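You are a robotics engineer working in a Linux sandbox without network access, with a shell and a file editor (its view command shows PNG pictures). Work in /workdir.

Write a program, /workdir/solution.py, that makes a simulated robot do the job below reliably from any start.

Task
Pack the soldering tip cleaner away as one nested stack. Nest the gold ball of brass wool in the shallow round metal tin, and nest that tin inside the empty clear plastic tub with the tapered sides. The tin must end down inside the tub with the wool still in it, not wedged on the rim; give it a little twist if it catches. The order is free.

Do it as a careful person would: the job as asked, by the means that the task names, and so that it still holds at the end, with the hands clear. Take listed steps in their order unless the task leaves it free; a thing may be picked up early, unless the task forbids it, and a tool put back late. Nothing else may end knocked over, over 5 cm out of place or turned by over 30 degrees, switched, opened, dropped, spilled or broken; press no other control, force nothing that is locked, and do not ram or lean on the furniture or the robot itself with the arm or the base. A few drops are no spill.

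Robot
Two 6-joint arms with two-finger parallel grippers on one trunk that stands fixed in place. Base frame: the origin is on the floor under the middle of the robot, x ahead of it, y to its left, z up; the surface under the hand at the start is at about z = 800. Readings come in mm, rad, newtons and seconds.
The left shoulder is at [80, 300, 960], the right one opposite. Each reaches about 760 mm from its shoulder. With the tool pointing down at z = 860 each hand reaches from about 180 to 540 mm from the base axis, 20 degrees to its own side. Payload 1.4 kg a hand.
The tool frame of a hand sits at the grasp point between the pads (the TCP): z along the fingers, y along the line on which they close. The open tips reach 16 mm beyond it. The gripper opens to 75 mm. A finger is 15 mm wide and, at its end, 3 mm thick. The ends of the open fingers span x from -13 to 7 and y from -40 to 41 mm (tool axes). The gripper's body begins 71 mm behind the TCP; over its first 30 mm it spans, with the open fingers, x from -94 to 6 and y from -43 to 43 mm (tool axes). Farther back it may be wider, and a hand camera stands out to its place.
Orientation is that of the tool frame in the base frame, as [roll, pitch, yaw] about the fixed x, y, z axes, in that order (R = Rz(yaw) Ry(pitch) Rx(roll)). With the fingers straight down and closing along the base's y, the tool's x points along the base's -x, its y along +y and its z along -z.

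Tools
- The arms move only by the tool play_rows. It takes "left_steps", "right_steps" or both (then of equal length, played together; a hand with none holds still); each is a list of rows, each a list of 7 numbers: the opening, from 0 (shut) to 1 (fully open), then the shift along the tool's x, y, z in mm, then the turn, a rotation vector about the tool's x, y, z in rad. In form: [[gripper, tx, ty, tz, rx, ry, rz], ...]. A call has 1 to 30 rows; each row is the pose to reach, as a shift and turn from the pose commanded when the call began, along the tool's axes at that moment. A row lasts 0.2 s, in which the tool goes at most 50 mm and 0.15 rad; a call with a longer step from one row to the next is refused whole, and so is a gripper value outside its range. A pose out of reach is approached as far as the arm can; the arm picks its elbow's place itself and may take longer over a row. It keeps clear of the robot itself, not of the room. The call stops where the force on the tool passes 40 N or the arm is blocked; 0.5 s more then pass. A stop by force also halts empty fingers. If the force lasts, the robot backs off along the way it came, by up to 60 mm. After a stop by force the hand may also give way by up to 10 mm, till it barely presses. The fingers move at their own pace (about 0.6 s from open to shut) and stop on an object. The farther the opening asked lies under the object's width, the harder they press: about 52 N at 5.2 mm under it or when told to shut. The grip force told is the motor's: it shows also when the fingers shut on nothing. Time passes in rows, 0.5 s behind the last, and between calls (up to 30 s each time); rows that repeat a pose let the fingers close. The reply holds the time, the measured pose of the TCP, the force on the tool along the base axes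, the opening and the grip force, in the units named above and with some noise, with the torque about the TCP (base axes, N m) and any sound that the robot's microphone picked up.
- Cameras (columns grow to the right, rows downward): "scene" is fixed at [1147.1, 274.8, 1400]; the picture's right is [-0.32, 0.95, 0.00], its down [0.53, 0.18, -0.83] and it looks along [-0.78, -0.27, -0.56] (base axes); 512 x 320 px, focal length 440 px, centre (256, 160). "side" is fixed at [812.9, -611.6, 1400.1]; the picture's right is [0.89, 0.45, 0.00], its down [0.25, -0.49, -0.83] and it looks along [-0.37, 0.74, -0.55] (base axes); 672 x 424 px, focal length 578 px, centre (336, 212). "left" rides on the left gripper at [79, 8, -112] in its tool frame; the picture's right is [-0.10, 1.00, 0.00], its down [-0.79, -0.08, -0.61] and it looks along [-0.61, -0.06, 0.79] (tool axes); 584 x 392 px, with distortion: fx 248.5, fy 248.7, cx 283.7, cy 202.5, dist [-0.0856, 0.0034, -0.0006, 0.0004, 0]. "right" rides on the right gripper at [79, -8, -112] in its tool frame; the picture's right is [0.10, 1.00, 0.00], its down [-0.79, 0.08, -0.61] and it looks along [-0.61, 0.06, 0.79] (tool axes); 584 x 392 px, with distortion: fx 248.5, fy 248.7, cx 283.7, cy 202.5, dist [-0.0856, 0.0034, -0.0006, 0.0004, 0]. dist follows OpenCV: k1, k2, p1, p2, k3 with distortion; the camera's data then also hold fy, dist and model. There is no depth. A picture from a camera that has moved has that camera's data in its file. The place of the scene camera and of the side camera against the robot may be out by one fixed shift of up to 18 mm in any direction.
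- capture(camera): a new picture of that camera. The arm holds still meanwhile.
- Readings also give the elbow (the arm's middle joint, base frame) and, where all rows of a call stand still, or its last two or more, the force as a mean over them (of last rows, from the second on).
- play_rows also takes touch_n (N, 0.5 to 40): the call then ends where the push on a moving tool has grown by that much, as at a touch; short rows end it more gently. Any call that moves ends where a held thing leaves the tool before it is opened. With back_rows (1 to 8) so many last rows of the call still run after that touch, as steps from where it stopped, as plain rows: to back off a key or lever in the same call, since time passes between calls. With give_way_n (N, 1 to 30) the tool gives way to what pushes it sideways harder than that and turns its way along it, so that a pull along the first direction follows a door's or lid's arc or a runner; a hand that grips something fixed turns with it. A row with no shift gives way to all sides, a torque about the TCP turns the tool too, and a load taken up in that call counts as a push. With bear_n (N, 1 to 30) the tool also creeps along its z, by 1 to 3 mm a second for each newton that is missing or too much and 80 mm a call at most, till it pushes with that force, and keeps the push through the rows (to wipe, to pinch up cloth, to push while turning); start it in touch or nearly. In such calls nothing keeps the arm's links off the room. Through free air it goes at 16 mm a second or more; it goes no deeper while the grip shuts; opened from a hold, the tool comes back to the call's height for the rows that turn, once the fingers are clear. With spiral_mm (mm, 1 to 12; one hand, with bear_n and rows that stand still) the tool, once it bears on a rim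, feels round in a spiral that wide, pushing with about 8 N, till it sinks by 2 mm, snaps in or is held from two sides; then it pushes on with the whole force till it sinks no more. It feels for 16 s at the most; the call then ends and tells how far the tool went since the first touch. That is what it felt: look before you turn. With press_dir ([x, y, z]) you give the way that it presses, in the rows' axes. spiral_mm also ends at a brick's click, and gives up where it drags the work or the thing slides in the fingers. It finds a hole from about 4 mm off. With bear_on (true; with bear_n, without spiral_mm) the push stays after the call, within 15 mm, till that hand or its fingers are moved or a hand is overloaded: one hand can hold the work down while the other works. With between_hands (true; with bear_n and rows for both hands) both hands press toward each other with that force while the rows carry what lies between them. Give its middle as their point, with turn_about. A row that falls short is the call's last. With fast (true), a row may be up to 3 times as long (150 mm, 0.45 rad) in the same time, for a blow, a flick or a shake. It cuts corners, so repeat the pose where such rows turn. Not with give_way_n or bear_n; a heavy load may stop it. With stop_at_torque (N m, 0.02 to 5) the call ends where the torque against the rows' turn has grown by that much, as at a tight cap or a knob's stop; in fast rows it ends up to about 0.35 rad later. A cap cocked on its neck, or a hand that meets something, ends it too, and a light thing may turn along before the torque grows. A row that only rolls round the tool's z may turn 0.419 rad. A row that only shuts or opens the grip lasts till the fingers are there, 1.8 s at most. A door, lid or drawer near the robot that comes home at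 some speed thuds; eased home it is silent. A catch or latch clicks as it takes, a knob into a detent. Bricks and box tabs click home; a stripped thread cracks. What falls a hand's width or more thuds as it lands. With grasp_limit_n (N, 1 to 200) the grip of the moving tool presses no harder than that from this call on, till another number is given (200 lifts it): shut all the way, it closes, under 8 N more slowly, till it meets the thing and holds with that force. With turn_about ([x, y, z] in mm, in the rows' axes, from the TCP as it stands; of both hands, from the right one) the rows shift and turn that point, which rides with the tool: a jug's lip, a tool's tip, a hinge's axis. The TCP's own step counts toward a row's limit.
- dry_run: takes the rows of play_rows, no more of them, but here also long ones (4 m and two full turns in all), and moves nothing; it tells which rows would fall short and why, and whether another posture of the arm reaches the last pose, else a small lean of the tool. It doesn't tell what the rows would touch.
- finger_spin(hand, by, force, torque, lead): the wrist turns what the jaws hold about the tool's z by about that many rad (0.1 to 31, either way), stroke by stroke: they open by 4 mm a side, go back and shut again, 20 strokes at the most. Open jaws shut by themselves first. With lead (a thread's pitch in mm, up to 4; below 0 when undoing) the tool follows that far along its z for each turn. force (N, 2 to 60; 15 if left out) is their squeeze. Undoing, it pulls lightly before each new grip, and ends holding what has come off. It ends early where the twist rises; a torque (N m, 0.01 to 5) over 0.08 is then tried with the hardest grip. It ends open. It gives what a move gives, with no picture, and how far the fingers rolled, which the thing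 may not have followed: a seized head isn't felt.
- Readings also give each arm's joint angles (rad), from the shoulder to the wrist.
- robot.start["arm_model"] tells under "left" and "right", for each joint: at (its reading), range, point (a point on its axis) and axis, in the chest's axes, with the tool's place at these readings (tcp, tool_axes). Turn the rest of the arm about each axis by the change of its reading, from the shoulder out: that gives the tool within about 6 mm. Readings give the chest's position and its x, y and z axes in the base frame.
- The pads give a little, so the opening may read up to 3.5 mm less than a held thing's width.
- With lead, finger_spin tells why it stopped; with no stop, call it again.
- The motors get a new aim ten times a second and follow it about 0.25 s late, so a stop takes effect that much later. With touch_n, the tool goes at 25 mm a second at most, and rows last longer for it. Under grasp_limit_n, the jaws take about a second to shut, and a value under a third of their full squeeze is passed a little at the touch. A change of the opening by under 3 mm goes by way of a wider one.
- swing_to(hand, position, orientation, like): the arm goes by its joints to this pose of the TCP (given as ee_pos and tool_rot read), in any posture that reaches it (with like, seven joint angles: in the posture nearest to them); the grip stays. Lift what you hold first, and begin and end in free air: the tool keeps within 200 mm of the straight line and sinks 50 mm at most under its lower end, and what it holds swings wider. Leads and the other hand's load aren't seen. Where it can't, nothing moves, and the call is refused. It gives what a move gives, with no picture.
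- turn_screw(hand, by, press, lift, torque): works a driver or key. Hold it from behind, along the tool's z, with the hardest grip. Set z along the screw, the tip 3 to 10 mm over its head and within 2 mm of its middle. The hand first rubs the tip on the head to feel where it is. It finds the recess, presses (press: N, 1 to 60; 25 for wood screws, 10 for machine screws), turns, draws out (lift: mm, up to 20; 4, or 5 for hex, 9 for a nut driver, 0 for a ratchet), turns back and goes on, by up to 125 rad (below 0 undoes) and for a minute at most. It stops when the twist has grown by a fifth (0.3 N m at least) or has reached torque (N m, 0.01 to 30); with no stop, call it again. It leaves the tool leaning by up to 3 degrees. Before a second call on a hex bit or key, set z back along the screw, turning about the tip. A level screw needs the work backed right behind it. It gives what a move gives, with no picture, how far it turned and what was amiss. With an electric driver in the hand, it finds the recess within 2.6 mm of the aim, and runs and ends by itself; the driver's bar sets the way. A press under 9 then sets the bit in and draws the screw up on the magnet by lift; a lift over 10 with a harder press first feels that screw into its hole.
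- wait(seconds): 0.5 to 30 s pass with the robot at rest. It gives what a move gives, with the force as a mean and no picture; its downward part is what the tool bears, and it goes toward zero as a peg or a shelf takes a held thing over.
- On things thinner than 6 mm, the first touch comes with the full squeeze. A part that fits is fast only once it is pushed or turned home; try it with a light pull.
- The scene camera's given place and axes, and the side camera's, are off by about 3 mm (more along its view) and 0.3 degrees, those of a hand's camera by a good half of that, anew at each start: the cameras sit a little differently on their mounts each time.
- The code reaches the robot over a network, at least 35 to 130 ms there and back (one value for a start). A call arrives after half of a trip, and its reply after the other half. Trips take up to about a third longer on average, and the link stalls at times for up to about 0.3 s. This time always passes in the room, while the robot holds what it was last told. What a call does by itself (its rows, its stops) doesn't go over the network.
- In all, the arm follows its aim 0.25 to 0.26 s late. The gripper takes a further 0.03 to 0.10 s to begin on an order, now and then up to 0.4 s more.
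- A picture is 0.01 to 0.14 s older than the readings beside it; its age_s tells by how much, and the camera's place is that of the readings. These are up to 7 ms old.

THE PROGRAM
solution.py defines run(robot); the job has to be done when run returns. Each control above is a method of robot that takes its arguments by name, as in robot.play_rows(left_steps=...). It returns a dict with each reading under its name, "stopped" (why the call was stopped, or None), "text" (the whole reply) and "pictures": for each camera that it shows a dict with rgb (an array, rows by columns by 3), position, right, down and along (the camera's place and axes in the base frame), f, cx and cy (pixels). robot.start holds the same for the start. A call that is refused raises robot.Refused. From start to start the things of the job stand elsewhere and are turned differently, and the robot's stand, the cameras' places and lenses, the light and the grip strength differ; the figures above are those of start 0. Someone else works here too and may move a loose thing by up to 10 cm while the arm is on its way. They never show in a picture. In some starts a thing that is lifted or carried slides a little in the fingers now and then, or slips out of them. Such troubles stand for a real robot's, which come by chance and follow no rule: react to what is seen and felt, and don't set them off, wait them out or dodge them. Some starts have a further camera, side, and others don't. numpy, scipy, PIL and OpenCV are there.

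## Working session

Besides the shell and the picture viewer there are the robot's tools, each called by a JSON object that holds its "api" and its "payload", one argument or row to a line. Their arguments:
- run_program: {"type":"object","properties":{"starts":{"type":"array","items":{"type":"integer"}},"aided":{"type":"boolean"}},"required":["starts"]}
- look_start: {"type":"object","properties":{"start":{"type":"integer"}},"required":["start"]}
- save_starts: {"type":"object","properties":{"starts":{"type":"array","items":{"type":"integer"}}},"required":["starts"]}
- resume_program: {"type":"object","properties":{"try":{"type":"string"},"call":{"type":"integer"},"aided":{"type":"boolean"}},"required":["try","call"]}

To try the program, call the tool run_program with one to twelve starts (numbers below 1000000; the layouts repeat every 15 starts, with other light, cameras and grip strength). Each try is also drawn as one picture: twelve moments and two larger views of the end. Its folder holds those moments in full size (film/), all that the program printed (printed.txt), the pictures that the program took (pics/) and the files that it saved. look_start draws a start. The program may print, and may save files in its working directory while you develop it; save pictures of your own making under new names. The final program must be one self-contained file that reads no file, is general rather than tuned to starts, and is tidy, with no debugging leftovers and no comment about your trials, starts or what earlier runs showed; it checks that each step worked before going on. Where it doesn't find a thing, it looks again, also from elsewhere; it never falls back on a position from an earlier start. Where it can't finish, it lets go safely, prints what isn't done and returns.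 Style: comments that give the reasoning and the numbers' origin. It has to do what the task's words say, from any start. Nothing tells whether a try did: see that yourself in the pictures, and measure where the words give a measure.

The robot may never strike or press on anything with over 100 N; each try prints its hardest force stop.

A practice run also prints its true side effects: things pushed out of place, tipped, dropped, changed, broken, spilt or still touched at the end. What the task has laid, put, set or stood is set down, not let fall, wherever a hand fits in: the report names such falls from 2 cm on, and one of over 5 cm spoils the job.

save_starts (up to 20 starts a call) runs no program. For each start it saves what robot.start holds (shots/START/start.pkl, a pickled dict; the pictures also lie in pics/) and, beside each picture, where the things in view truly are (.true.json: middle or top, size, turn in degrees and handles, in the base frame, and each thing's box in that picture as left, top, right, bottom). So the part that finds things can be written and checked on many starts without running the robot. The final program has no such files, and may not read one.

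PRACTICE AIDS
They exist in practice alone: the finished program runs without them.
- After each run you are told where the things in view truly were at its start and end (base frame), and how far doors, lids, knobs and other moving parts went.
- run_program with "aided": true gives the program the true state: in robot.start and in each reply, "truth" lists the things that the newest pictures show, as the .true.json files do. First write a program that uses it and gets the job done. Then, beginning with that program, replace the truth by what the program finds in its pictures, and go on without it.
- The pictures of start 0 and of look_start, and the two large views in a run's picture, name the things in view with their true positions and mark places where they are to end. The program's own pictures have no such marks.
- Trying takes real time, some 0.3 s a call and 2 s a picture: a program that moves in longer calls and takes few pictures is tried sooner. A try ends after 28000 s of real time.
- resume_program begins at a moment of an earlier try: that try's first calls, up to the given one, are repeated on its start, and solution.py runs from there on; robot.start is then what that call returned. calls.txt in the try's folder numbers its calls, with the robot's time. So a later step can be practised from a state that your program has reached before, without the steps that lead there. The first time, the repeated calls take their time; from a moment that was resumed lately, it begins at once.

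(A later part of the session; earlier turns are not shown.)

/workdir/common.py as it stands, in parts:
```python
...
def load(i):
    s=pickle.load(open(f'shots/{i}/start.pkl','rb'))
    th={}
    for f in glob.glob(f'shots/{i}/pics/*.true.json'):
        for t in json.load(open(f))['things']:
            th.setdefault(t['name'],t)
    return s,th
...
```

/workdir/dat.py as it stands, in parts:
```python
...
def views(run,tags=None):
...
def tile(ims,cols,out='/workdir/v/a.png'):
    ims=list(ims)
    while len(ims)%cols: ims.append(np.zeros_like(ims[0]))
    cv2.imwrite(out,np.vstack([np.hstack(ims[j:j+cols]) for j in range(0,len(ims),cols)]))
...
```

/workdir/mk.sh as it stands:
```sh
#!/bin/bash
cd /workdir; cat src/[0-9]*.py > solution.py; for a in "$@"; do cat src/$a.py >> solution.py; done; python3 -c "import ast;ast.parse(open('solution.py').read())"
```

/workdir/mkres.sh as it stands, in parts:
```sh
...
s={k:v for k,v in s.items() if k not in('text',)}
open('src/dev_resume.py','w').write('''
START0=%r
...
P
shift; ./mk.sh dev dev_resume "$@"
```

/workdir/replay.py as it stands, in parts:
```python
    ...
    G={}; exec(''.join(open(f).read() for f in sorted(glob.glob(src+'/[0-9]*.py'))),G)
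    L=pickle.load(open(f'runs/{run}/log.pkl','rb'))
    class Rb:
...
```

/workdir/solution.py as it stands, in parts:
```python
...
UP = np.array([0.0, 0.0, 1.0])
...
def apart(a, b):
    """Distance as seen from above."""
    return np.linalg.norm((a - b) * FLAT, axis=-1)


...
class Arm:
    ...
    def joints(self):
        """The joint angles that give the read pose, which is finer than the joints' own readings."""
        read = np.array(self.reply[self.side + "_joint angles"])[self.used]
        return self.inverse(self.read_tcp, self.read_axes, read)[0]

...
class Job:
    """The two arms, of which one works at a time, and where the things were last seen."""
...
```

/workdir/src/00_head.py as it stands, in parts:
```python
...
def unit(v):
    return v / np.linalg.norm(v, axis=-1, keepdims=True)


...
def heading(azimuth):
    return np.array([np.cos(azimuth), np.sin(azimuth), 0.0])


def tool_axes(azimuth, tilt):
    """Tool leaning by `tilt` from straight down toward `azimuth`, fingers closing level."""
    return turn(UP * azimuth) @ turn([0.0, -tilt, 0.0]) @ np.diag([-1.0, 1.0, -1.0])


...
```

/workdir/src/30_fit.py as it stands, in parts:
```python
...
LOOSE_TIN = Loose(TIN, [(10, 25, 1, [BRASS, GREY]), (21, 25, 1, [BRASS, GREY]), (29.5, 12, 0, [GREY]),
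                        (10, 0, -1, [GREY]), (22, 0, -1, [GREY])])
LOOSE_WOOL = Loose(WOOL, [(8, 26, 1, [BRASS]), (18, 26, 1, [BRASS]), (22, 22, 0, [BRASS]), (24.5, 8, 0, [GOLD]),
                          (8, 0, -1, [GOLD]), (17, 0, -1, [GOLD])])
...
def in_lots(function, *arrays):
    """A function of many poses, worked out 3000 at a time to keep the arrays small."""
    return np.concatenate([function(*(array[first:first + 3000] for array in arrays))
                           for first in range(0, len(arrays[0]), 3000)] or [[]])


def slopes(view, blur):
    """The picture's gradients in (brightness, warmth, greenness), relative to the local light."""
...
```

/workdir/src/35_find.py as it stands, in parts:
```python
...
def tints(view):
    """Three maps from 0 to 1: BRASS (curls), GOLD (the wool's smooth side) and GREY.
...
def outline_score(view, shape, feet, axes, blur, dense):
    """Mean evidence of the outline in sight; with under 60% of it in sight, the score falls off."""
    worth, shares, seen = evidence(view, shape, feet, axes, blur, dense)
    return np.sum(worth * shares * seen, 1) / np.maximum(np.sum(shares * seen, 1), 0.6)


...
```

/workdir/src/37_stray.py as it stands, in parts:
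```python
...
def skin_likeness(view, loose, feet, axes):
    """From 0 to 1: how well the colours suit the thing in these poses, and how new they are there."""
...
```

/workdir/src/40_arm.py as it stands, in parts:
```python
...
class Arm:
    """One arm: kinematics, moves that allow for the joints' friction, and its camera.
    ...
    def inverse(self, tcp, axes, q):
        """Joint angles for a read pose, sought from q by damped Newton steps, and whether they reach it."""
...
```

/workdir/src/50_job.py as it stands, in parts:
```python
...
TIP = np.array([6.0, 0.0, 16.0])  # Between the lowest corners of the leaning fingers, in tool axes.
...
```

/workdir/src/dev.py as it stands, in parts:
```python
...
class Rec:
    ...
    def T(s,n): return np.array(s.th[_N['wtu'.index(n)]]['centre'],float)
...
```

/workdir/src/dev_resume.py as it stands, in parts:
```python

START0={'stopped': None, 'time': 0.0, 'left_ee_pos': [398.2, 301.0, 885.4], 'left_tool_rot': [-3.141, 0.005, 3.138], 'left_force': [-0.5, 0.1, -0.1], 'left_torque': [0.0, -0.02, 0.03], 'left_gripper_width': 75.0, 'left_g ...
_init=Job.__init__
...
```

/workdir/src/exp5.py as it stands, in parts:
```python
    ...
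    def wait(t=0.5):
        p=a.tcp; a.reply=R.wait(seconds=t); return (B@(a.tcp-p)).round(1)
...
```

```bash
cd /workdir && cat > mkres.py <<'P'
# mkres.py RUN:CALL ... -- extra dev files : dev build that can be resumed from those moments
import pickle,sys,base64,cv2,json,os,numpy as np
a=sys.argv[1:]; k=a.index('--') if '--' in a else len(a); out=[]
for rc in a[:k]:
    run,call=rc.split(':'); L=pickle.load(open(f'runs/{run}/log.pkl','rb'))
    s={k:v for k,v in L[0]['reply'].items() if k not in('text',)}
    r=L[int(call)]['reply']; cam=json.load(open(f'runs/{run}/pics/000_scene.json'))
    out.append((r['left_ee_pos']+r['right_ee_pos'],s,cam,base64.b64encode(open(f'runs/{run}/pics/000_scene.png','rb').read()).decode()))
open('src/dev_resume.py','w').write('''
import base64
STARTS0=%r
_init=Job.__init__
def _resumed(s,robot):
    r=robot.wait(seconds=0.5); p=np.r_[r['left_ee_pos'],r['right_ee_pos']]
    _,st,cam,png=min(STARTS0,key=lambda e:np.linalg.norm(p-e[0]))
    robot.log[0]['reply']=dict(st); cam=dict(cam); cam['rgb']=cv2.imdecode(np.frombuffer(base64.b64decode(png),np.uint8),1)[...,::-1]
    robot.start=dict(st,pictures=dict(scene=cam)); _init(s,robot)
    for a in s.arms:
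        a.reply=r; a.aim=a.joints(); a.opening=a.width/75
        if apart(a.tcp,a.rest)>60 and abs(apart(a.tcp,a.rest+UP*60))>25: s.arm=a
Job.__init__=_resumed
'''%out)
os.system('./mk.sh dev dev_resume '+' '.join(a[k+1:]))
P
cat runs/028_start15/pics/000_scene.json; echo; echo "028_start15:147 028_start16:108 028_start19:124 028_start21:106 028_start23:106 028_start24:106 028_start25:157 028_start29:111 027_start47:36 027_start52:97" > odd.txt; grep -n "TROUBLE" runs/027_start47/notes.txt | head -2;  grep -n "TROUBLE" runs/027_start52/notes.txt | head -2; python3 mkres.py $(cat odd.txt) -- exp9; ls -la solution.py
```

```text
{"position": [1214.6, 111.5, 1368.8], "right": [-0.1226, 0.9925, 0.0], "down": [0.5104, 0.063, -0.8576], "along": [-0.8512, -0.1051, -0.5143], "f": 439.6, "cx": 256.0, "cy": 160.0, "age_s": 0.063}
19:34 TROUBLE aim the right arm was stopped: stopped in row 11 (right hand): the held thing left the tool; t ool614,-143,813/180 tin630,-50,812/0 tub642,73,824/0
49:67 TROUBLE locate the wool is out of sight ool614,-143,813/180 tin630,-50,812/0 tub642,73,824/0
47:95 TROUBLE aim the left arm was stopped: stopped in row 12 (left hand): the held thing left the tool; the ool635,143,864/0 tin635,142,860/0 tub642,173,824/0
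76:123 TROUBLE locate the wool is out of sight ool635,143,864/0 tin635,142,860/0 tub642,173,824/0
-rw-r--r-- 1 agent agent 70259 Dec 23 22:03 solution.pyTraceback (most recent call last):
  File "/workdir/mkres.py", line 8, in <module>
    out.append((r['left_ee_pos']+r['right_ee_pos'],s,cam,base64.b64encode(open(f'runs/{run}/pics/000_scene.png','rb').read()).decode()))
                ~^^^^^^^^^^^^^^^
KeyError: 'left_ee_pos'
```

```bash
cd /workdir && sed -i "s/r=L\[int(call)\]\['reply'\]/r=[e['reply'] for e in L[:int(call)+1] if 'left_ee_pos' in e['reply'] and 'right_ee_pos' in e['reply']][-1]/" mkres.py && sed -i 's/027_start47:36/027_start47:34/; s/027_start52:97/027_start52:95/' odd.txt && python3 mkres.py $(cat odd.txt) -- exp9; ls -la solution.py; python3 -c "
import pickle
L=pickle.load(open('runs/028_start15/log.pkl','rb'))
print(list(L[146]['reply'].keys())); print(list(L[147]['reply'].keys()))"
```

```text
-rw-r--r-- 1 agent agent 3899768 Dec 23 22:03 solution.py
['stopped', 'text', 'time', 'left_ee_pos', 'left_tool_rot', 'left_force', 'left_torque', 'left_gripper_width', 'left_grasp_force', 'left_joint angles', 'left_elbow', 'right_ee_pos', 'right_tool_rot', 'right_force', 'right_torque', 'right_gripper_width', 'right_grasp_force', 'right_joint angles', 'right_elbow', "left joints allow a turn about the tool's z of", 'chest position', 'chest axes', 'pictures']
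['stopped', 'text', 'taken', 'pictures']
```

{"api": "resume_program", "payload": {
  "try": "028_start15",
  "call": 147,
  "aided": true
}}

```text
start 15: the program ran to its end; ended at 206 s after 7 calls; force stops 0; side effects: none; picture: runs/029_start15/film.png
truly, at the start (base frame, mm): brass wool middle [623.0, -120.0, 813.0], turned -136.0 degrees; tip cleaner tin middle [630.0, 0.0, 812.0], turned -90.0 degrees; plastic tub middle [642.0, 123.0, 824.0], turned -137.0 degrees; rechargeable battery middle [508.0, 326.0, 828.0], turned -15.0 degrees; rechargeable battery middle [510.0, 348.0, 828.0], turned -38.0 degrees; cross-head terminal screw middle [523.0, -256.0, 828.0], turned to 0.0 degrees (shut 0.0, open 340.0); rechargeable battery middle [511.0, 369.0, 828.0], turned -61.0 degrees; cleaning brush middle [515.0, -380.0, 817.0], turned -78.0 degrees; rechargeable battery middle [513.0, 391.0, 828.0], turned -84.0 degrees; terminal block middle [525.0, -240.0, 813.0], turned -97.0 degrees; slotted terminal screw middle [527.0, -224.0, 828.0], turned to 0.0 degrees (shut 0.0, open 340.0); battery rack middle [512.0, 380.0, 808.0], turned -94.0 degrees; rechargeable battery middle [514.0, 412.0, 828.0], turned -107.0 degrees; repair form pad middle [529.0, 226.0, 803.0], turned -97.0 degrees; rechargeable battery middle [516.0, 434.0, 828.0], turned -130.0 degrees; lid middle [610.0, -350.0, 847.0], turned -120.0 degrees
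truly, at the end (base frame, mm): brass wool middle [630.0, 97.0, 864.0], turned -109.0 degrees; tip cleaner tin middle [629.0, 97.0, 860.0], turned -83.0 degrees; plastic tub middle [642.0, 123.0, 824.0], turned -137.0 degrees; rechargeable battery middle [508.0, 326.0, 828.0], turned -15.0 degrees; rechargeable battery middle [510.0, 348.0, 828.0], turned -38.0 degrees; rechargeable battery middle [511.0, 369.0, 828.0], turned -61.0 degrees; rechargeable battery middle [513.0, 391.0, 828.0], turned -84.0 degrees; cleaning brush middle [515.0, -380.0, 817.0], turned -78.0 degrees; battery rack middle [512.0, 380.0, 808.0], turned -94.0 degrees; terminal block middle [525.0, -240.0, 813.0], turned -97.0 degrees; rechargeable battery middle [514.0, 412.0, 828.0], turned -107.0 degrees; repair form pad middle [529.0, 226.0, 803.0], turned -97.0 degrees; rechargeable battery middle [516.0, 434.0, 828.0], turned -130.0 degrees; lid middle [610.0, -350.0, 847.0], turned -120.0 degrees; flux jar middle [610.0, -350.0, 825.0], turned -120.0 degrees; radio board middle [535.0, -115.0, 809.0], turned -114.0 degrees
truly, parts that move: cross-head terminal screw turns from 0 (shut) to 340 (open) degrees: 0 at the start, 0 to 0 on the way, 0 at the end; slotted terminal screw turns from 0 (shut) to 340 (open) degrees: 0 at the start, 0 to 0 on the way, 0 at the end; pouch zip slides from 0 (shut) to 110 (open) mm: 0 at the start, 0 to 0 on the way, 0 at the end; bit case lid turns from 0 (shut) to 150 (open) degrees: -0 at the start, -0 to -0 on the way, -0 at the end
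ool630,97,864/0 tin629,97,860/0 tub642,123,824/0
```

{"api": "resume_program", "payload": {
  "try": "028_start19",
  "call": 124,
  "aided": true
}}

```text
start 19: the program ran to its end; ended at 185 s after 7 calls; force stops 0; side effects: brass wool tipped; picture: runs/030_start19/film.png
truly, at the start (base frame, mm): brass wool middle [681.0, -78.0, 813.0], turned -85.0 degrees; tip cleaner tin middle [630.0, 50.0, 812.0], turned -90.0 degrees; plastic tub middle [642.0, 173.0, 824.0], turned -137.0 degrees; cleaning brush middle [515.0, -330.0, 817.0], turned -78.0 degrees; rechargeable battery middle [508.0, 376.0, 828.0], turned -15.0 degrees; repair form pad middle [529.0, 276.0, 803.0], turned -97.0 degrees; rechargeable battery middle [510.0, 398.0, 828.0], turned -38.0 degrees; cross-head terminal screw middle [523.0, -206.0, 828.0], turned to 0.0 degrees (shut 0.0, open 340.0); rechargeable battery middle [511.0, 419.0, 828.0], turned -61.0 degrees; terminal block middle [525.0, -190.0, 813.0], turned -97.0 degrees; slotted terminal screw middle [527.0, -174.0, 828.0], turned to 0.0 degrees (shut 0.0, open 340.0); battery rack middle [512.0, 430.0, 808.0], turned -94.0 degrees; rechargeable battery middle [513.0, 441.0, 828.0], turned -84.0 degrees; lid middle [610.0, -300.0, 847.0], turned -120.0 degrees; rechargeable battery middle [514.0, 462.0, 828.0], turned -107.0 degrees; flux jar middle [610.0, -300.0, 825.0], turned -120.0 degrees
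truly, at the end (base frame, mm): brass wool middle [564.0, 19.0, 825.0], turned -147.0 degrees; tip cleaner tin middle [627.0, 91.0, 830.0], turned -12.0 degrees; plastic tub middle [647.0, 174.0, 824.0], turned -142.0 degrees; cleaning brush middle [515.0, -330.0, 817.0], turned -78.0 degrees; rechargeable battery middle [508.0, 376.0, 828.0], turned -15.0 degrees; cross-head terminal screw middle [523.0, -206.0, 828.0], turned to 0.0 degrees (shut 0.0, open 340.0); rechargeable battery middle [510.0, 398.0, 828.0], turned -38.0 degrees; repair form pad middle [529.0, 276.0, 803.0], turned -97.0 degrees; rechargeable battery middle [511.0, 419.0, 828.0], turned -61.0 degrees; slotted terminal screw middle [527.0, -174.0, 828.0], turned to 0.0 degrees (shut 0.0, open 340.0); terminal block middle [525.0, -190.0, 813.0], turned -97.0 degrees; rechargeable battery middle [513.0, 441.0, 828.0], turned -84.0 degrees; lid middle [610.0, -300.0, 847.0], turned -120.0 degrees; battery rack middle [512.0, 430.0, 808.0], turned -94.0 degrees; rechargeable battery middle [514.0, 462.0, 828.0], turned -107.0 degrees; flux jar middle [610.0, -300.0, 825.0], turned -120.0 degrees
truly, parts that move: cross-head terminal screw turns from 0 (shut) to 340 (open) degrees: 0 at the start, 0 to 0 on the way, 0 at the end; slotted terminal screw turns from 0 (shut) to 340 (open) degrees: 0 at the start, 0 to 0 on the way, 0 at the end; pouch zip slides from 0 (shut) to 110 (open) mm: 0 at the start, 0 to 0 on the way, 0 at the end; tool pouch lid turns from 0 (shut) to 160 (open) degrees: -0 at the start, -0 to -0 on the way, -0 at the end; bit case lid turns from 0 (shut) to 150 (open) degrees: -0 at the start, -0 to -0 on the way, -0 at the end
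ool564,19,825/40 tin627,91,830/90 tub647,174,824/0
```

{"api": "resume_program", "payload": {
  "try": "028_start21",
  "call": 106,
  "aided": true
}}

```text
start 21: the program ran to its end; ended at 147 s after 7 calls; force stops 0; side effects: brass wool tipped; picture: runs/031_start21/film.png
truly, at the start (base frame, mm): brass wool middle [663.0, -119.0, 813.0], turned 1.0 degrees; tip cleaner tin middle [670.0, 5.0, 812.0], turned 94.0 degrees; plastic tub middle [692.0, 123.0, 824.0], turned -137.0 degrees; rechargeable battery middle [558.0, 326.0, 828.0], turned -15.0 degrees; rechargeable battery middle [560.0, 348.0, 828.0], turned -38.0 degrees; rechargeable battery middle [561.0, 369.0, 828.0], turned -61.0 degrees; cleaning brush middle [565.0, -380.0, 817.0], turned -78.0 degrees; rechargeable battery middle [563.0, 391.0, 828.0], turned -84.0 degrees; battery rack middle [562.0, 380.0, 808.0], turned -94.0 degrees; terminal block middle [575.0, -240.0, 813.0], turned -97.0 degrees; rechargeable battery middle [564.0, 412.0, 828.0], turned -107.0 degrees; repair form pad middle [579.0, 226.0, 803.0], turned -97.0 degrees; rechargeable battery middle [566.0, 434.0, 828.0], turned -130.0 degrees; lid middle [660.0, -350.0, 847.0], turned -120.0 degrees; flux jar middle [660.0, -350.0, 825.0], turned -120.0 degrees; radio board middle [585.0, -115.0, 809.0], turned -114.0 degrees
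truly, at the end (base frame, mm): brass wool middle [682.0, -24.0, 813.0], turned -20.0 degrees; tip cleaner tin middle [682.0, 52.0, 830.0], turned 176.0 degrees; plastic tub middle [692.0, 123.0, 824.0], turned -137.0 degrees; rechargeable battery middle [558.0, 326.0, 828.0], turned -15.0 degrees; rechargeable battery middle [560.0, 348.0, 828.0], turned -38.0 degrees; rechargeable battery middle [561.0, 369.0, 828.0], turned -61.0 degrees; rechargeable battery middle [563.0, 391.0, 828.0], turned -84.0 degrees; cleaning brush middle [565.0, -380.0, 817.0], turned -78.0 degrees; battery rack middle [562.0, 380.0, 808.0], turned -94.0 degrees; rechargeable battery middle [564.0, 412.0, 828.0], turned -107.0 degrees; terminal block middle [575.0, -240.0, 813.0], turned -97.0 degrees; repair form pad middle [579.0, 226.0, 803.0], turned -97.0 degrees; rechargeable battery middle [566.0, 434.0, 828.0], turned -130.0 degrees; lid middle [660.0, -350.0, 847.0], turned -120.0 degrees; flux jar middle [660.0, -350.0, 825.0], turned -120.0 degrees; radio board middle [585.0, -115.0, 809.0], turned -114.0 degrees
truly, parts that move: pouch zip slides from 0 (shut) to 110 (open) mm: 0 at the start, 0 to 0 on the way, 0 at the end; tool pouch lid turns from 0 (shut) to 160 (open) degrees: -0 at the start, -0 to -0 on the way, -0 at the end; bit case latch turns from 0 (shut) to 75 (open) degrees: 0 at the start, 0 to 0 on the way, 0 at the end; bit case lid turns from 0 (shut) to 150 (open) degrees: -0 at the start, -0 to -0 on the way, -0 at the end
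ool682,-24,813/180 tin682,52,830/90 tub692,123,824/0
```

{"api": "resume_program", "payload": {
  "try": "028_start25",
  "call": 157,
  "aided": true
}}

```text
start 25: the program ran to its end; ended at 214 s after 7 calls; force stops 0; side effects: brass wool tipped; parts tub was pushed out of place; picture: runs/032_start25/film.png
truly, at the start (base frame, mm): brass wool middle [659.0, 1.0, 813.0], turned 178.0 degrees; tip cleaner tin middle [575.0, 79.0, 812.0], turned -3.0 degrees; plastic tub middle [692.0, 123.0, 824.0], turned -137.0 degrees; rechargeable battery middle [558.0, 326.0, 828.0], turned -15.0 degrees; rechargeable battery middle [560.0, 348.0, 828.0], turned -38.0 degrees; rechargeable battery middle [561.0, 369.0, 828.0], turned -61.0 degrees; cross-head terminal screw middle [573.0, -256.0, 828.0], turned to 0.0 degrees (shut 0.0, open 340.0); cleaning brush middle [565.0, -380.0, 817.0], turned -78.0 degrees; rechargeable battery middle [563.0, 391.0, 828.0], turned -84.0 degrees; battery rack middle [562.0, 380.0, 808.0], turned -94.0 degrees; terminal block middle [575.0, -240.0, 813.0], turned -97.0 degrees; rechargeable battery middle [564.0, 412.0, 828.0], turned -107.0 degrees; repair form pad middle [579.0, 226.0, 803.0], turned -97.0 degrees; rechargeable battery middle [566.0, 434.0, 828.0], turned -130.0 degrees; lid middle [660.0, -350.0, 847.0], turned -120.0 degrees; flux jar middle [660.0, -350.0, 825.0], turned -120.0 degrees
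truly, at the end (base frame, mm): brass wool middle [590.0, 140.0, 816.0], turned -45.0 degrees; tip cleaner tin middle [676.0, 91.0, 812.0], turned -7.0 degrees; plastic tub middle [756.0, 62.0, 824.0], turned -144.0 degrees; rechargeable battery middle [558.0, 326.0, 828.0], turned -15.0 degrees; rechargeable battery middle [560.0, 348.0, 828.0], turned -38.0 degrees; rechargeable battery middle [561.0, 369.0, 828.0], turned -61.0 degrees; cleaning brush middle [565.0, -380.0, 817.0], turned -78.0 degrees; rechargeable battery middle [563.0, 391.0, 828.0], turned -84.0 degrees; battery rack middle [562.0, 380.0, 808.0], turned -94.0 degrees; terminal block middle [575.0, -240.0, 813.0], turned -97.0 degrees; rechargeable battery middle [564.0, 412.0, 828.0], turned -107.0 degrees; repair form pad middle [579.0, 226.0, 803.0], turned -97.0 degrees; rechargeable battery middle [566.0, 434.0, 828.0], turned -130.0 degrees; lid middle [660.0, -350.0, 847.0], turned -120.0 degrees; flux jar middle [660.0, -350.0, 825.0], turned -120.0 degrees; radio board middle [585.0, -115.0, 809.0], turned -114.0 degrees
truly, parts that move: cross-head terminal screw turns from 0 (shut) to 340 (open) degrees: 0 at the start, 0 to 0 on the way, 0 at the end; pouch zip slides from 0 (shut) to 110 (open) mm: 0 at the start, 0 to 0 on the way, 0 at the end; bit case lid turns from 0 (shut) to 150 (open) degrees: -0 at the start, -0 to -0 on the way, -0 at the end
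ool590,140,816/160 tin676,91,812/0 tub756,62,824/0
```

{"api": "resume_program", "payload": {
  "try": "028_start16",
  "call": 108,
  "aided": true
}}

```text
start 16: the program ran to its end; ended at 158 s after 7 calls; force stops 0; side effects: brass wool tipped; picture: runs/033_start16/film.png
truly, at the start (base frame, mm): brass wool middle [650.0, -60.0, 813.0], turned -90.0 degrees; tip cleaner tin middle [612.0, 38.0, 812.0], turned 103.0 degrees; plastic tub middle [642.0, 173.0, 824.0], turned -137.0 degrees; cleaning brush middle [515.0, -330.0, 817.0], turned -78.0 degrees; rechargeable battery middle [508.0, 376.0, 828.0], turned -15.0 degrees; repair form pad middle [529.0, 276.0, 803.0], turned -97.0 degrees; rechargeable battery middle [510.0, 398.0, 828.0], turned -38.0 degrees; cross-head terminal screw middle [523.0, -206.0, 828.0], turned to 0.0 degrees (shut 0.0, open 340.0); rechargeable battery middle [511.0, 419.0, 828.0], turned -61.0 degrees; terminal block middle [525.0, -190.0, 813.0], turned -97.0 degrees; slotted terminal screw middle [527.0, -174.0, 828.0], turned to 0.0 degrees (shut 0.0, open 340.0); battery rack middle [512.0, 430.0, 808.0], turned -94.0 degrees; rechargeable battery middle [513.0, 441.0, 828.0], turned -84.0 degrees; rechargeable battery middle [514.0, 462.0, 828.0], turned -107.0 degrees; lid middle [610.0, -300.0, 847.0], turned -120.0 degrees; flux jar middle [610.0, -300.0, 825.0], turned -120.0 degrees
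truly, at the end (base frame, mm): tip cleaner tin middle [608.0, 48.0, 817.0], turned -146.0 degrees; plastic tub middle [642.0, 173.0, 824.0], turned -137.0 degrees; cleaning brush middle [515.0, -330.0, 817.0], turned -78.0 degrees; rechargeable battery middle [508.0, 376.0, 828.0], turned -15.0 degrees; rechargeable battery middle [510.0, 398.0, 828.0], turned -38.0 degrees; cross-head terminal screw middle [523.0, -206.0, 828.0], turned to 0.0 degrees (shut 0.0, open 340.0); repair form pad middle [529.0, 276.0, 803.0], turned -97.0 degrees; rechargeable battery middle [511.0, 419.0, 828.0], turned -61.0 degrees; slotted terminal screw middle [527.0, -174.0, 828.0], turned to 0.0 degrees (shut 0.0, open 340.0); terminal block middle [525.0, -190.0, 813.0], turned -97.0 degrees; rechargeable battery middle [513.0, 441.0, 828.0], turned -84.0 degrees; battery rack middle [512.0, 430.0, 808.0], turned -94.0 degrees; lid middle [610.0, -300.0, 847.0], turned -120.0 degrees; rechargeable battery middle [514.0, 462.0, 828.0], turned -107.0 degrees; flux jar middle [610.0, -300.0, 825.0], turned -120.0 degrees; rechargeable battery middle [516.0, 484.0, 828.0], turned -130.0 degrees
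truly, parts that move: cross-head terminal screw turns from 0 (shut) to 340 (open) degrees: 0 at the start, 0 to 0 on the way, 0 at the end; slotted terminal screw turns from 0 (shut) to 340 (open) degrees: 0 at the start, 0 to 0 on the way, 0 at the end; pouch zip slides from 0 (shut) to 110 (open) mm: 0 at the start, 0 to 0 on the way, 0 at the end; tool pouch lid turns from 0 (shut) to 160 (open) degrees: -0 at the start, -0 to -0 on the way, -0 at the end; bit case lid turns from 0 (shut) to 150 (open) degrees: -0 at the start, -0 to -0 on the way, -0 at the end
ool608,47,813/180 tin608,48,817/180 tub642,173,824/0
```

{"api": "resume_program", "payload": {
  "try": "027_start47",
  "call": 34,
  "aided": true
}}

```text
start 47: the program ran to its end; ended at 63 s after 9 calls; force stops 0; side effects: brass wool tipped; picture: runs/034_start47/film.png
truly, at the start (base frame, mm): brass wool middle [687.0, -185.0, 813.0], turned 178.0 degrees; tip cleaner tin middle [630.0, -50.0, 812.0], turned -90.0 degrees; plastic tub middle [642.0, 73.0, 824.0], turned -137.0 degrees; rechargeable battery middle [510.0, 298.0, 828.0], turned -38.0 degrees; rechargeable battery middle [508.0, 276.0, 828.0], turned -15.0 degrees; rechargeable battery middle [511.0, 319.0, 828.0], turned -61.0 degrees; rechargeable battery middle [513.0, 341.0, 828.0], turned -84.0 degrees; cross-head terminal screw middle [523.0, -306.0, 828.0], turned to 0.0 degrees (shut 0.0, open 340.0); battery rack middle [512.0, 330.0, 808.0], turned -94.0 degrees; slotted terminal screw middle [527.0, -274.0, 828.0], turned to 0.0 degrees (shut 0.0, open 340.0); rechargeable battery middle [514.0, 362.0, 828.0], turned -107.0 degrees; terminal block middle [525.0, -290.0, 813.0],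 turned -97.0 degrees; rechargeable battery middle [516.0, 384.0, 828.0], turned -130.0 degrees; cleaning brush middle [515.0, -430.0, 817.0], turned -78.0 degrees; repair form pad middle [529.0, 176.0, 803.0], turned -97.0 degrees; radio board middle [535.0, -165.0, 809.0], turned -114.0 degrees
truly, at the end (base frame, mm): brass wool middle [614.0, -143.0, 813.0], turned 170.0 degrees; tip cleaner tin middle [630.0, -50.0, 812.0], turned -90.0 degrees; plastic tub middle [642.0, 73.0, 824.0], turned -137.0 degrees; rechargeable battery middle [510.0, 298.0, 828.0], turned -38.0 degrees; rechargeable battery middle [508.0, 276.0, 828.0], turned -15.0 degrees; rechargeable battery middle [511.0, 319.0, 828.0], turned -61.0 degrees; rechargeable battery middle [513.0, 341.0, 828.0], turned -84.0 degrees; battery rack middle [512.0, 330.0, 808.0], turned -94.0 degrees; rechargeable battery middle [514.0, 362.0, 828.0], turned -107.0 degrees; rechargeable battery middle [516.0, 384.0, 828.0], turned -130.0 degrees; cross-head terminal screw middle [523.0, -306.0, 828.0], turned to 0.0 degrees (shut 0.0, open 340.0); slotted terminal screw middle [527.0, -274.0, 828.0], turned to 0.0 degrees (shut 0.0, open 340.0); terminal block middle [525.0, -290.0, 813.0], turned -97.0 degrees; repair form pad middle [529.0, 176.0, 803.0], turned -97.0 degrees; cleaning brush middle [515.0, -430.0, 817.0], turned -78.0 degrees; sponge middle [512.0, 480.0, 816.0]
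truly, parts that move: cross-head terminal screw turns from 0 (shut) to 340 (open) degrees: 0 at the start, 0 to 0 on the way, 0 at the end; slotted terminal screw turns from 0 (shut) to 340 (open) degrees: 0 at the start, 0 to 0 on the way, 0 at the end; pouch zip slides from 0 (shut) to 110 (open) mm: 0 at the start, 0 to 0 on the way, 0 at the end; tool pouch lid turns from 0 (shut) to 160 (open) degrees: -0 at the start, -0 to -0 on the way, -0 at the end
ool614,-143,813/180 tin630,-50,812/0 tub642,73,824/0
```

```bash
cd /workdir && cat > t34.py <<'P'
from dat import *
import json
ims=[]
for new,old in (('029_start15','028_start15'),('030_start19','028_start19'),('031_start21','028_start21'),('032_start25','028_start25'),('033_start16','028_start16'),('034_start47','027_start47')):
    L=pickle.load(open(f'runs/{new}/log.pkl','rb'))
    a=[e for e in L if e['name']=='capture' and e['kw']['camera']=='scene'][-1]['reply']['pictures']['scene']['rgb']
    b=cv2.imread(f'runs/{old}/pics/000_scene.png')[...,::-1]
    A,B=(cv2.GaussianBlur(np.log(i.astype(np.float32)+10),(0,0),1.0) for i in (a,b))
    g=A-B; d=cv2.GaussianBlur(np.sqrt(g.mean(2)**2+9*g.var(2)),(0,0),1.0)
    print(new,np.median(g,(0,1)).round(3).tolist(),np.percentile(d,[50,80]).round(3).tolist())
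    ims+= [a[100:,:,::-1].copy(),cv2.cvtColor(np.clip(d[100:]*600,0,255).astype(np.uint8),cv2.COLOR_GRAY2BGR)]
tile(ims,4)
P
python3 t34.py
```

```text
029_start15 [0.0020000000949949026, 0.0020000000949949026, 0.0020000000949949026] [0.04, 0.098]
030_start19 [0.004999999888241291, 0.004999999888241291, 0.004000000189989805] [0.028, 0.089]
031_start21 [0.0010000000474974513, 0.0010000000474974513, 0.0010000000474974513] [0.035, 0.091]
032_start25 [-0.0010000000474974513, -0.0, -0.0010000000474974513] [0.024, 0.112]
033_start16 [0.0010000000474974513, 0.0010000000474974513, 0.0010000000474974513] [0.033, 0.241]
034_start47 [0.003000000026077032, 0.0020000000949949026, 0.003000000026077032] [0.021, 0.039]
```

View /workdir/v/a.png

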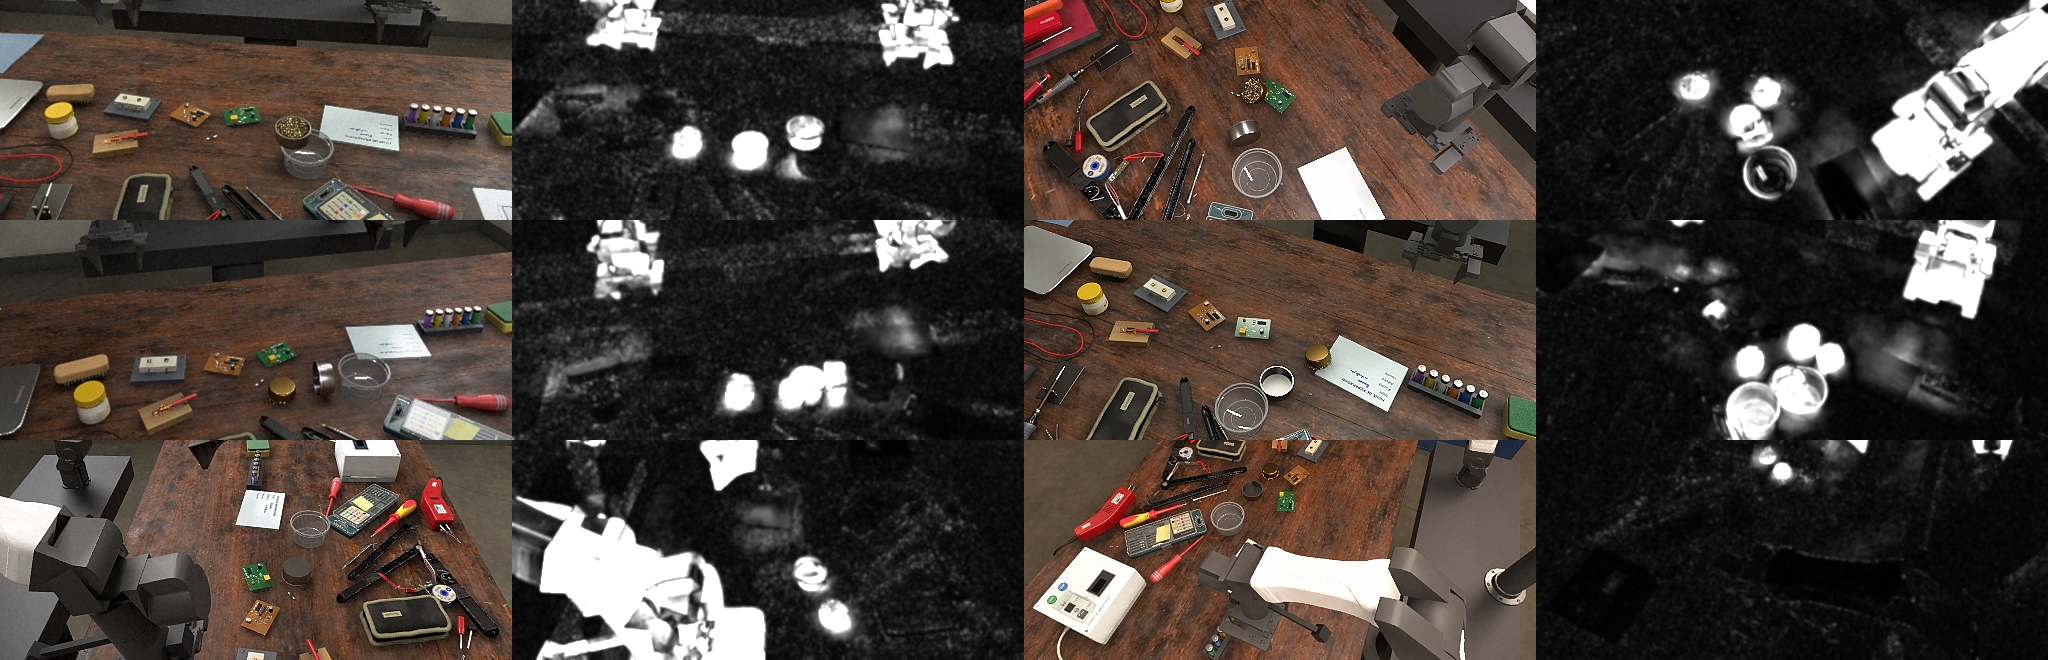

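```bash
cd /workdir && cat stray2.py | head -30; cat > t35.py <<'P'
from dat import *
class Rb: pass
L=pickle.load(open('runs/028_start15/log.pkl','rb')); rb=Rb(); rb.start=L[0]['reply']
arm=Arm(rb,'left'); print(arm.limits.T.round(2).tolist())
def ok(tip,yaw,tilt,tcp=False):
    axes=tool_axes(yaw,tilt); q,r=arm.inverse(tip-(0 if tcp else axes@TIP),axes,arm.home); return r
print('look poses')
for rad in (250,270,290,310,330):
    print(rad,[[int(ok(arm.base+heading(-.6)*rad+UP*(800+h),-.6+sk,t,True)) for t in (.4,.55,.7) for sk in (0,.4)] for h in (110,150,190)])
print('leans')
for rad in (330,350,370,390,410):
  for h in (10,80):
    print(rad,h,[(lambda g:(int(g[0]),int(g[-1])) if len(g) else None)([t for t in range(-40,71,2) if ok(arm.base+heading(-.6)*rad+UP*(800+h),-.6+sk,np.radians(t))]) for sk in (0,.45,.9,1.3,-.9)])
P
python3 t35.py
```

```text
from stray import *
WANY=Shape('wool',25,26,0,0,0,[("base",22.0,1.4,1.4,None),("walls",(23.6,24.85),(2.5,17),0.0,None)])
TANY=Shape('tin',30,25,0,0,0,[("rim",30.3,25.1,0.7,None),("rim",29.8,25.0,-1.3,LIGHTER),("base",28.3,0.3,0.7,None),("walls",(29.2,29.9),(3.7,22.0),0.0,None)])
def local(views,shape,skin,c,span=15):
    rng=np.random.default_rng(0)
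    A=ways(); P=c+grid(*[np.arange(-span,span+1,5.)]*2,[-6,0,6])
    mid=np.repeat(P,len(A),0); axes=np.tile(A,(len(P),1))
    s=score(views,shape,skin,mid,axes,2.5,2)
    k=np.argsort(-s)[:300]; mid,axes=mid[k],axes[k]
    for sig,blur,n in ((3,1.7,150),(2,1.7,80),(1.5,1.2,40),(1,1.2,30),(0.7,1.2,20),(0.5,1.2,20)):
        J=rng.normal(size=(len(mid),40,6))*sig; J[:,0]=0
        m=(mid[:,None]+J[...,:3]*[1,1,0.6]); a=unit(axes[:,None]+J[...,3:]/30)
        s=score(views,shape,skin,m.reshape(-1,3),a.reshape(-1,3),blur,3).reshape(len(mid),-1)
        j=s.argmax(1); i=np.argsort(-s.max(1))[:n]; mid,axes,s=m[i,j[i]],a[i,j[i]],s[i,j[i]]
    o=s[axes@axes[0]<0.7]
    return s[0],mid[0],axes[0],(o[0] if len(o) else 0)
def closesets():
    for r in (15,16,19,21,23,24,25,29):
        V=[v for v in views(f'runs/028_start{r}') if v.tag=='lower_into']
        end=V[-1].T; V=[v for v in V if all(np.abs(v.T[k]-end[k]).max()<1.5 for k in 'wtu')]
        for side in ('left','right'):
            S=[v for v in V if v.side==side]
            yield r,side,S[:3],S[-3:]
if __name__=='__main__':
    k=sys.argv[1]; ims=[]
    for r,side,VW,VT in closesets():
        V=VW if k=='w' else VT; T,tl=V[0].T,V[0].tilt
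        if k=='w' and apart(T['w'],T['t'])<5: continue
        sh,sk=(WANY,WSKIN) if k=='w' else (TANY,TSKIN)
        t0=time.time(); s,m,a,o=local(V,sh,sk,T[k]+[5,-4,3])
[[-2.58, -1.54, 0.3, -1.54, 0.03, -2.06], [3.02, 2.06, 3.05, 1.54, 3.11, 2.06]]
look poses
250 [[1, 1, 1, 1, 1, 1], [1, 1, 1, 1, 1, 1], [1, 1, 1, 1, 1, 1]]
270 [[1, 1, 1, 1, 1, 1], [1, 1, 1, 1, 1, 1], [1, 1, 1, 1, 1, 1]]
290 [[1, 1, 1, 1, 1, 1], [1, 1, 1, 1, 1, 1], [1, 1, 1, 1, 1, 1]]
310 [[1, 1, 1, 1, 1, 1], [1, 1, 1, 1, 1, 1], [1, 1, 1, 1, 1, 1]]
330 [[1, 1, 1, 1, 1, 1], [1, 1, 1, 1, 1, 1], [1, 1, 1, 1, 1, 1]]
leans
330 10 [(-28, 68), (-30, 70), (-40, 70), (-40, 68), (-40, 70)]
330 80 [(-18, 70), (-22, 70), (-30, 70), (-40, 68), (-30, 70)]
350 10 [(-24, 70), (-26, 70), (-36, 70), (-40, 70), (-36, 70)]
350 80 [(-16, 70), (-18, 70), (-26, 70), (-40, 70), (-26, 70)]
370 10 [(-20, 70), (-22, 70), (-32, 70), (-40, 70), (-32, 70)]
370 80 [(-12, 70), (-14, 70), (-22, 70), (-40, 70), (-22, 70)]
390 10 [(-16, 70), (-18, 70), (-28, 70), (-40, 70), (-28, 70)]
390 80 [(-10, 70), (-10, 70), (-18, 70), (-36, 70), (-18, 70)]
410 10 [(-12, 70), (-14, 70), (-22, 70), (-40, 70), (-22, 70)]
410 80 [(-6, 70), (-8, 70), (-14, 70), (-30, 70), (-14, 70)]
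```

```bash
cd /workdir && cat > t36.py <<'P'
from dat import *
V=[v for v in views('runs/028_start21') if v.tag=='lower_into'][-3:]
rng=np.random.default_rng(0)
c=V[0].T['t']+rng.normal(size=(30000,3))*20; a=unit(rng.normal(size=(30000,3)))
v=V[0]; tints(v); slopes(v,2.2)
for name,f in (('outline2',lambda c,a:outline_score(v,LOOSE_TIN,c,a,2.2,2)),('outline1',lambda c,a:outline_score(v,LOOSE_TIN,c,a,2.2,1)),('wool2',lambda c,a:outline_score(v,LOOSE_WOOL,c,a,2.2,2)),('skin',lambda c,a:skin_likeness(v,LOOSE_TIN,c,a))):
    t0=time.time(); in_lots(f,c,a); print(name,round((time.time()-t0)/3e4*1e6,1),'us')
P
python3 t36.py
```

```text
outline2 25.6 us
outline1 9.6 us
wool2 4.7 us
skin 2.3 us
```

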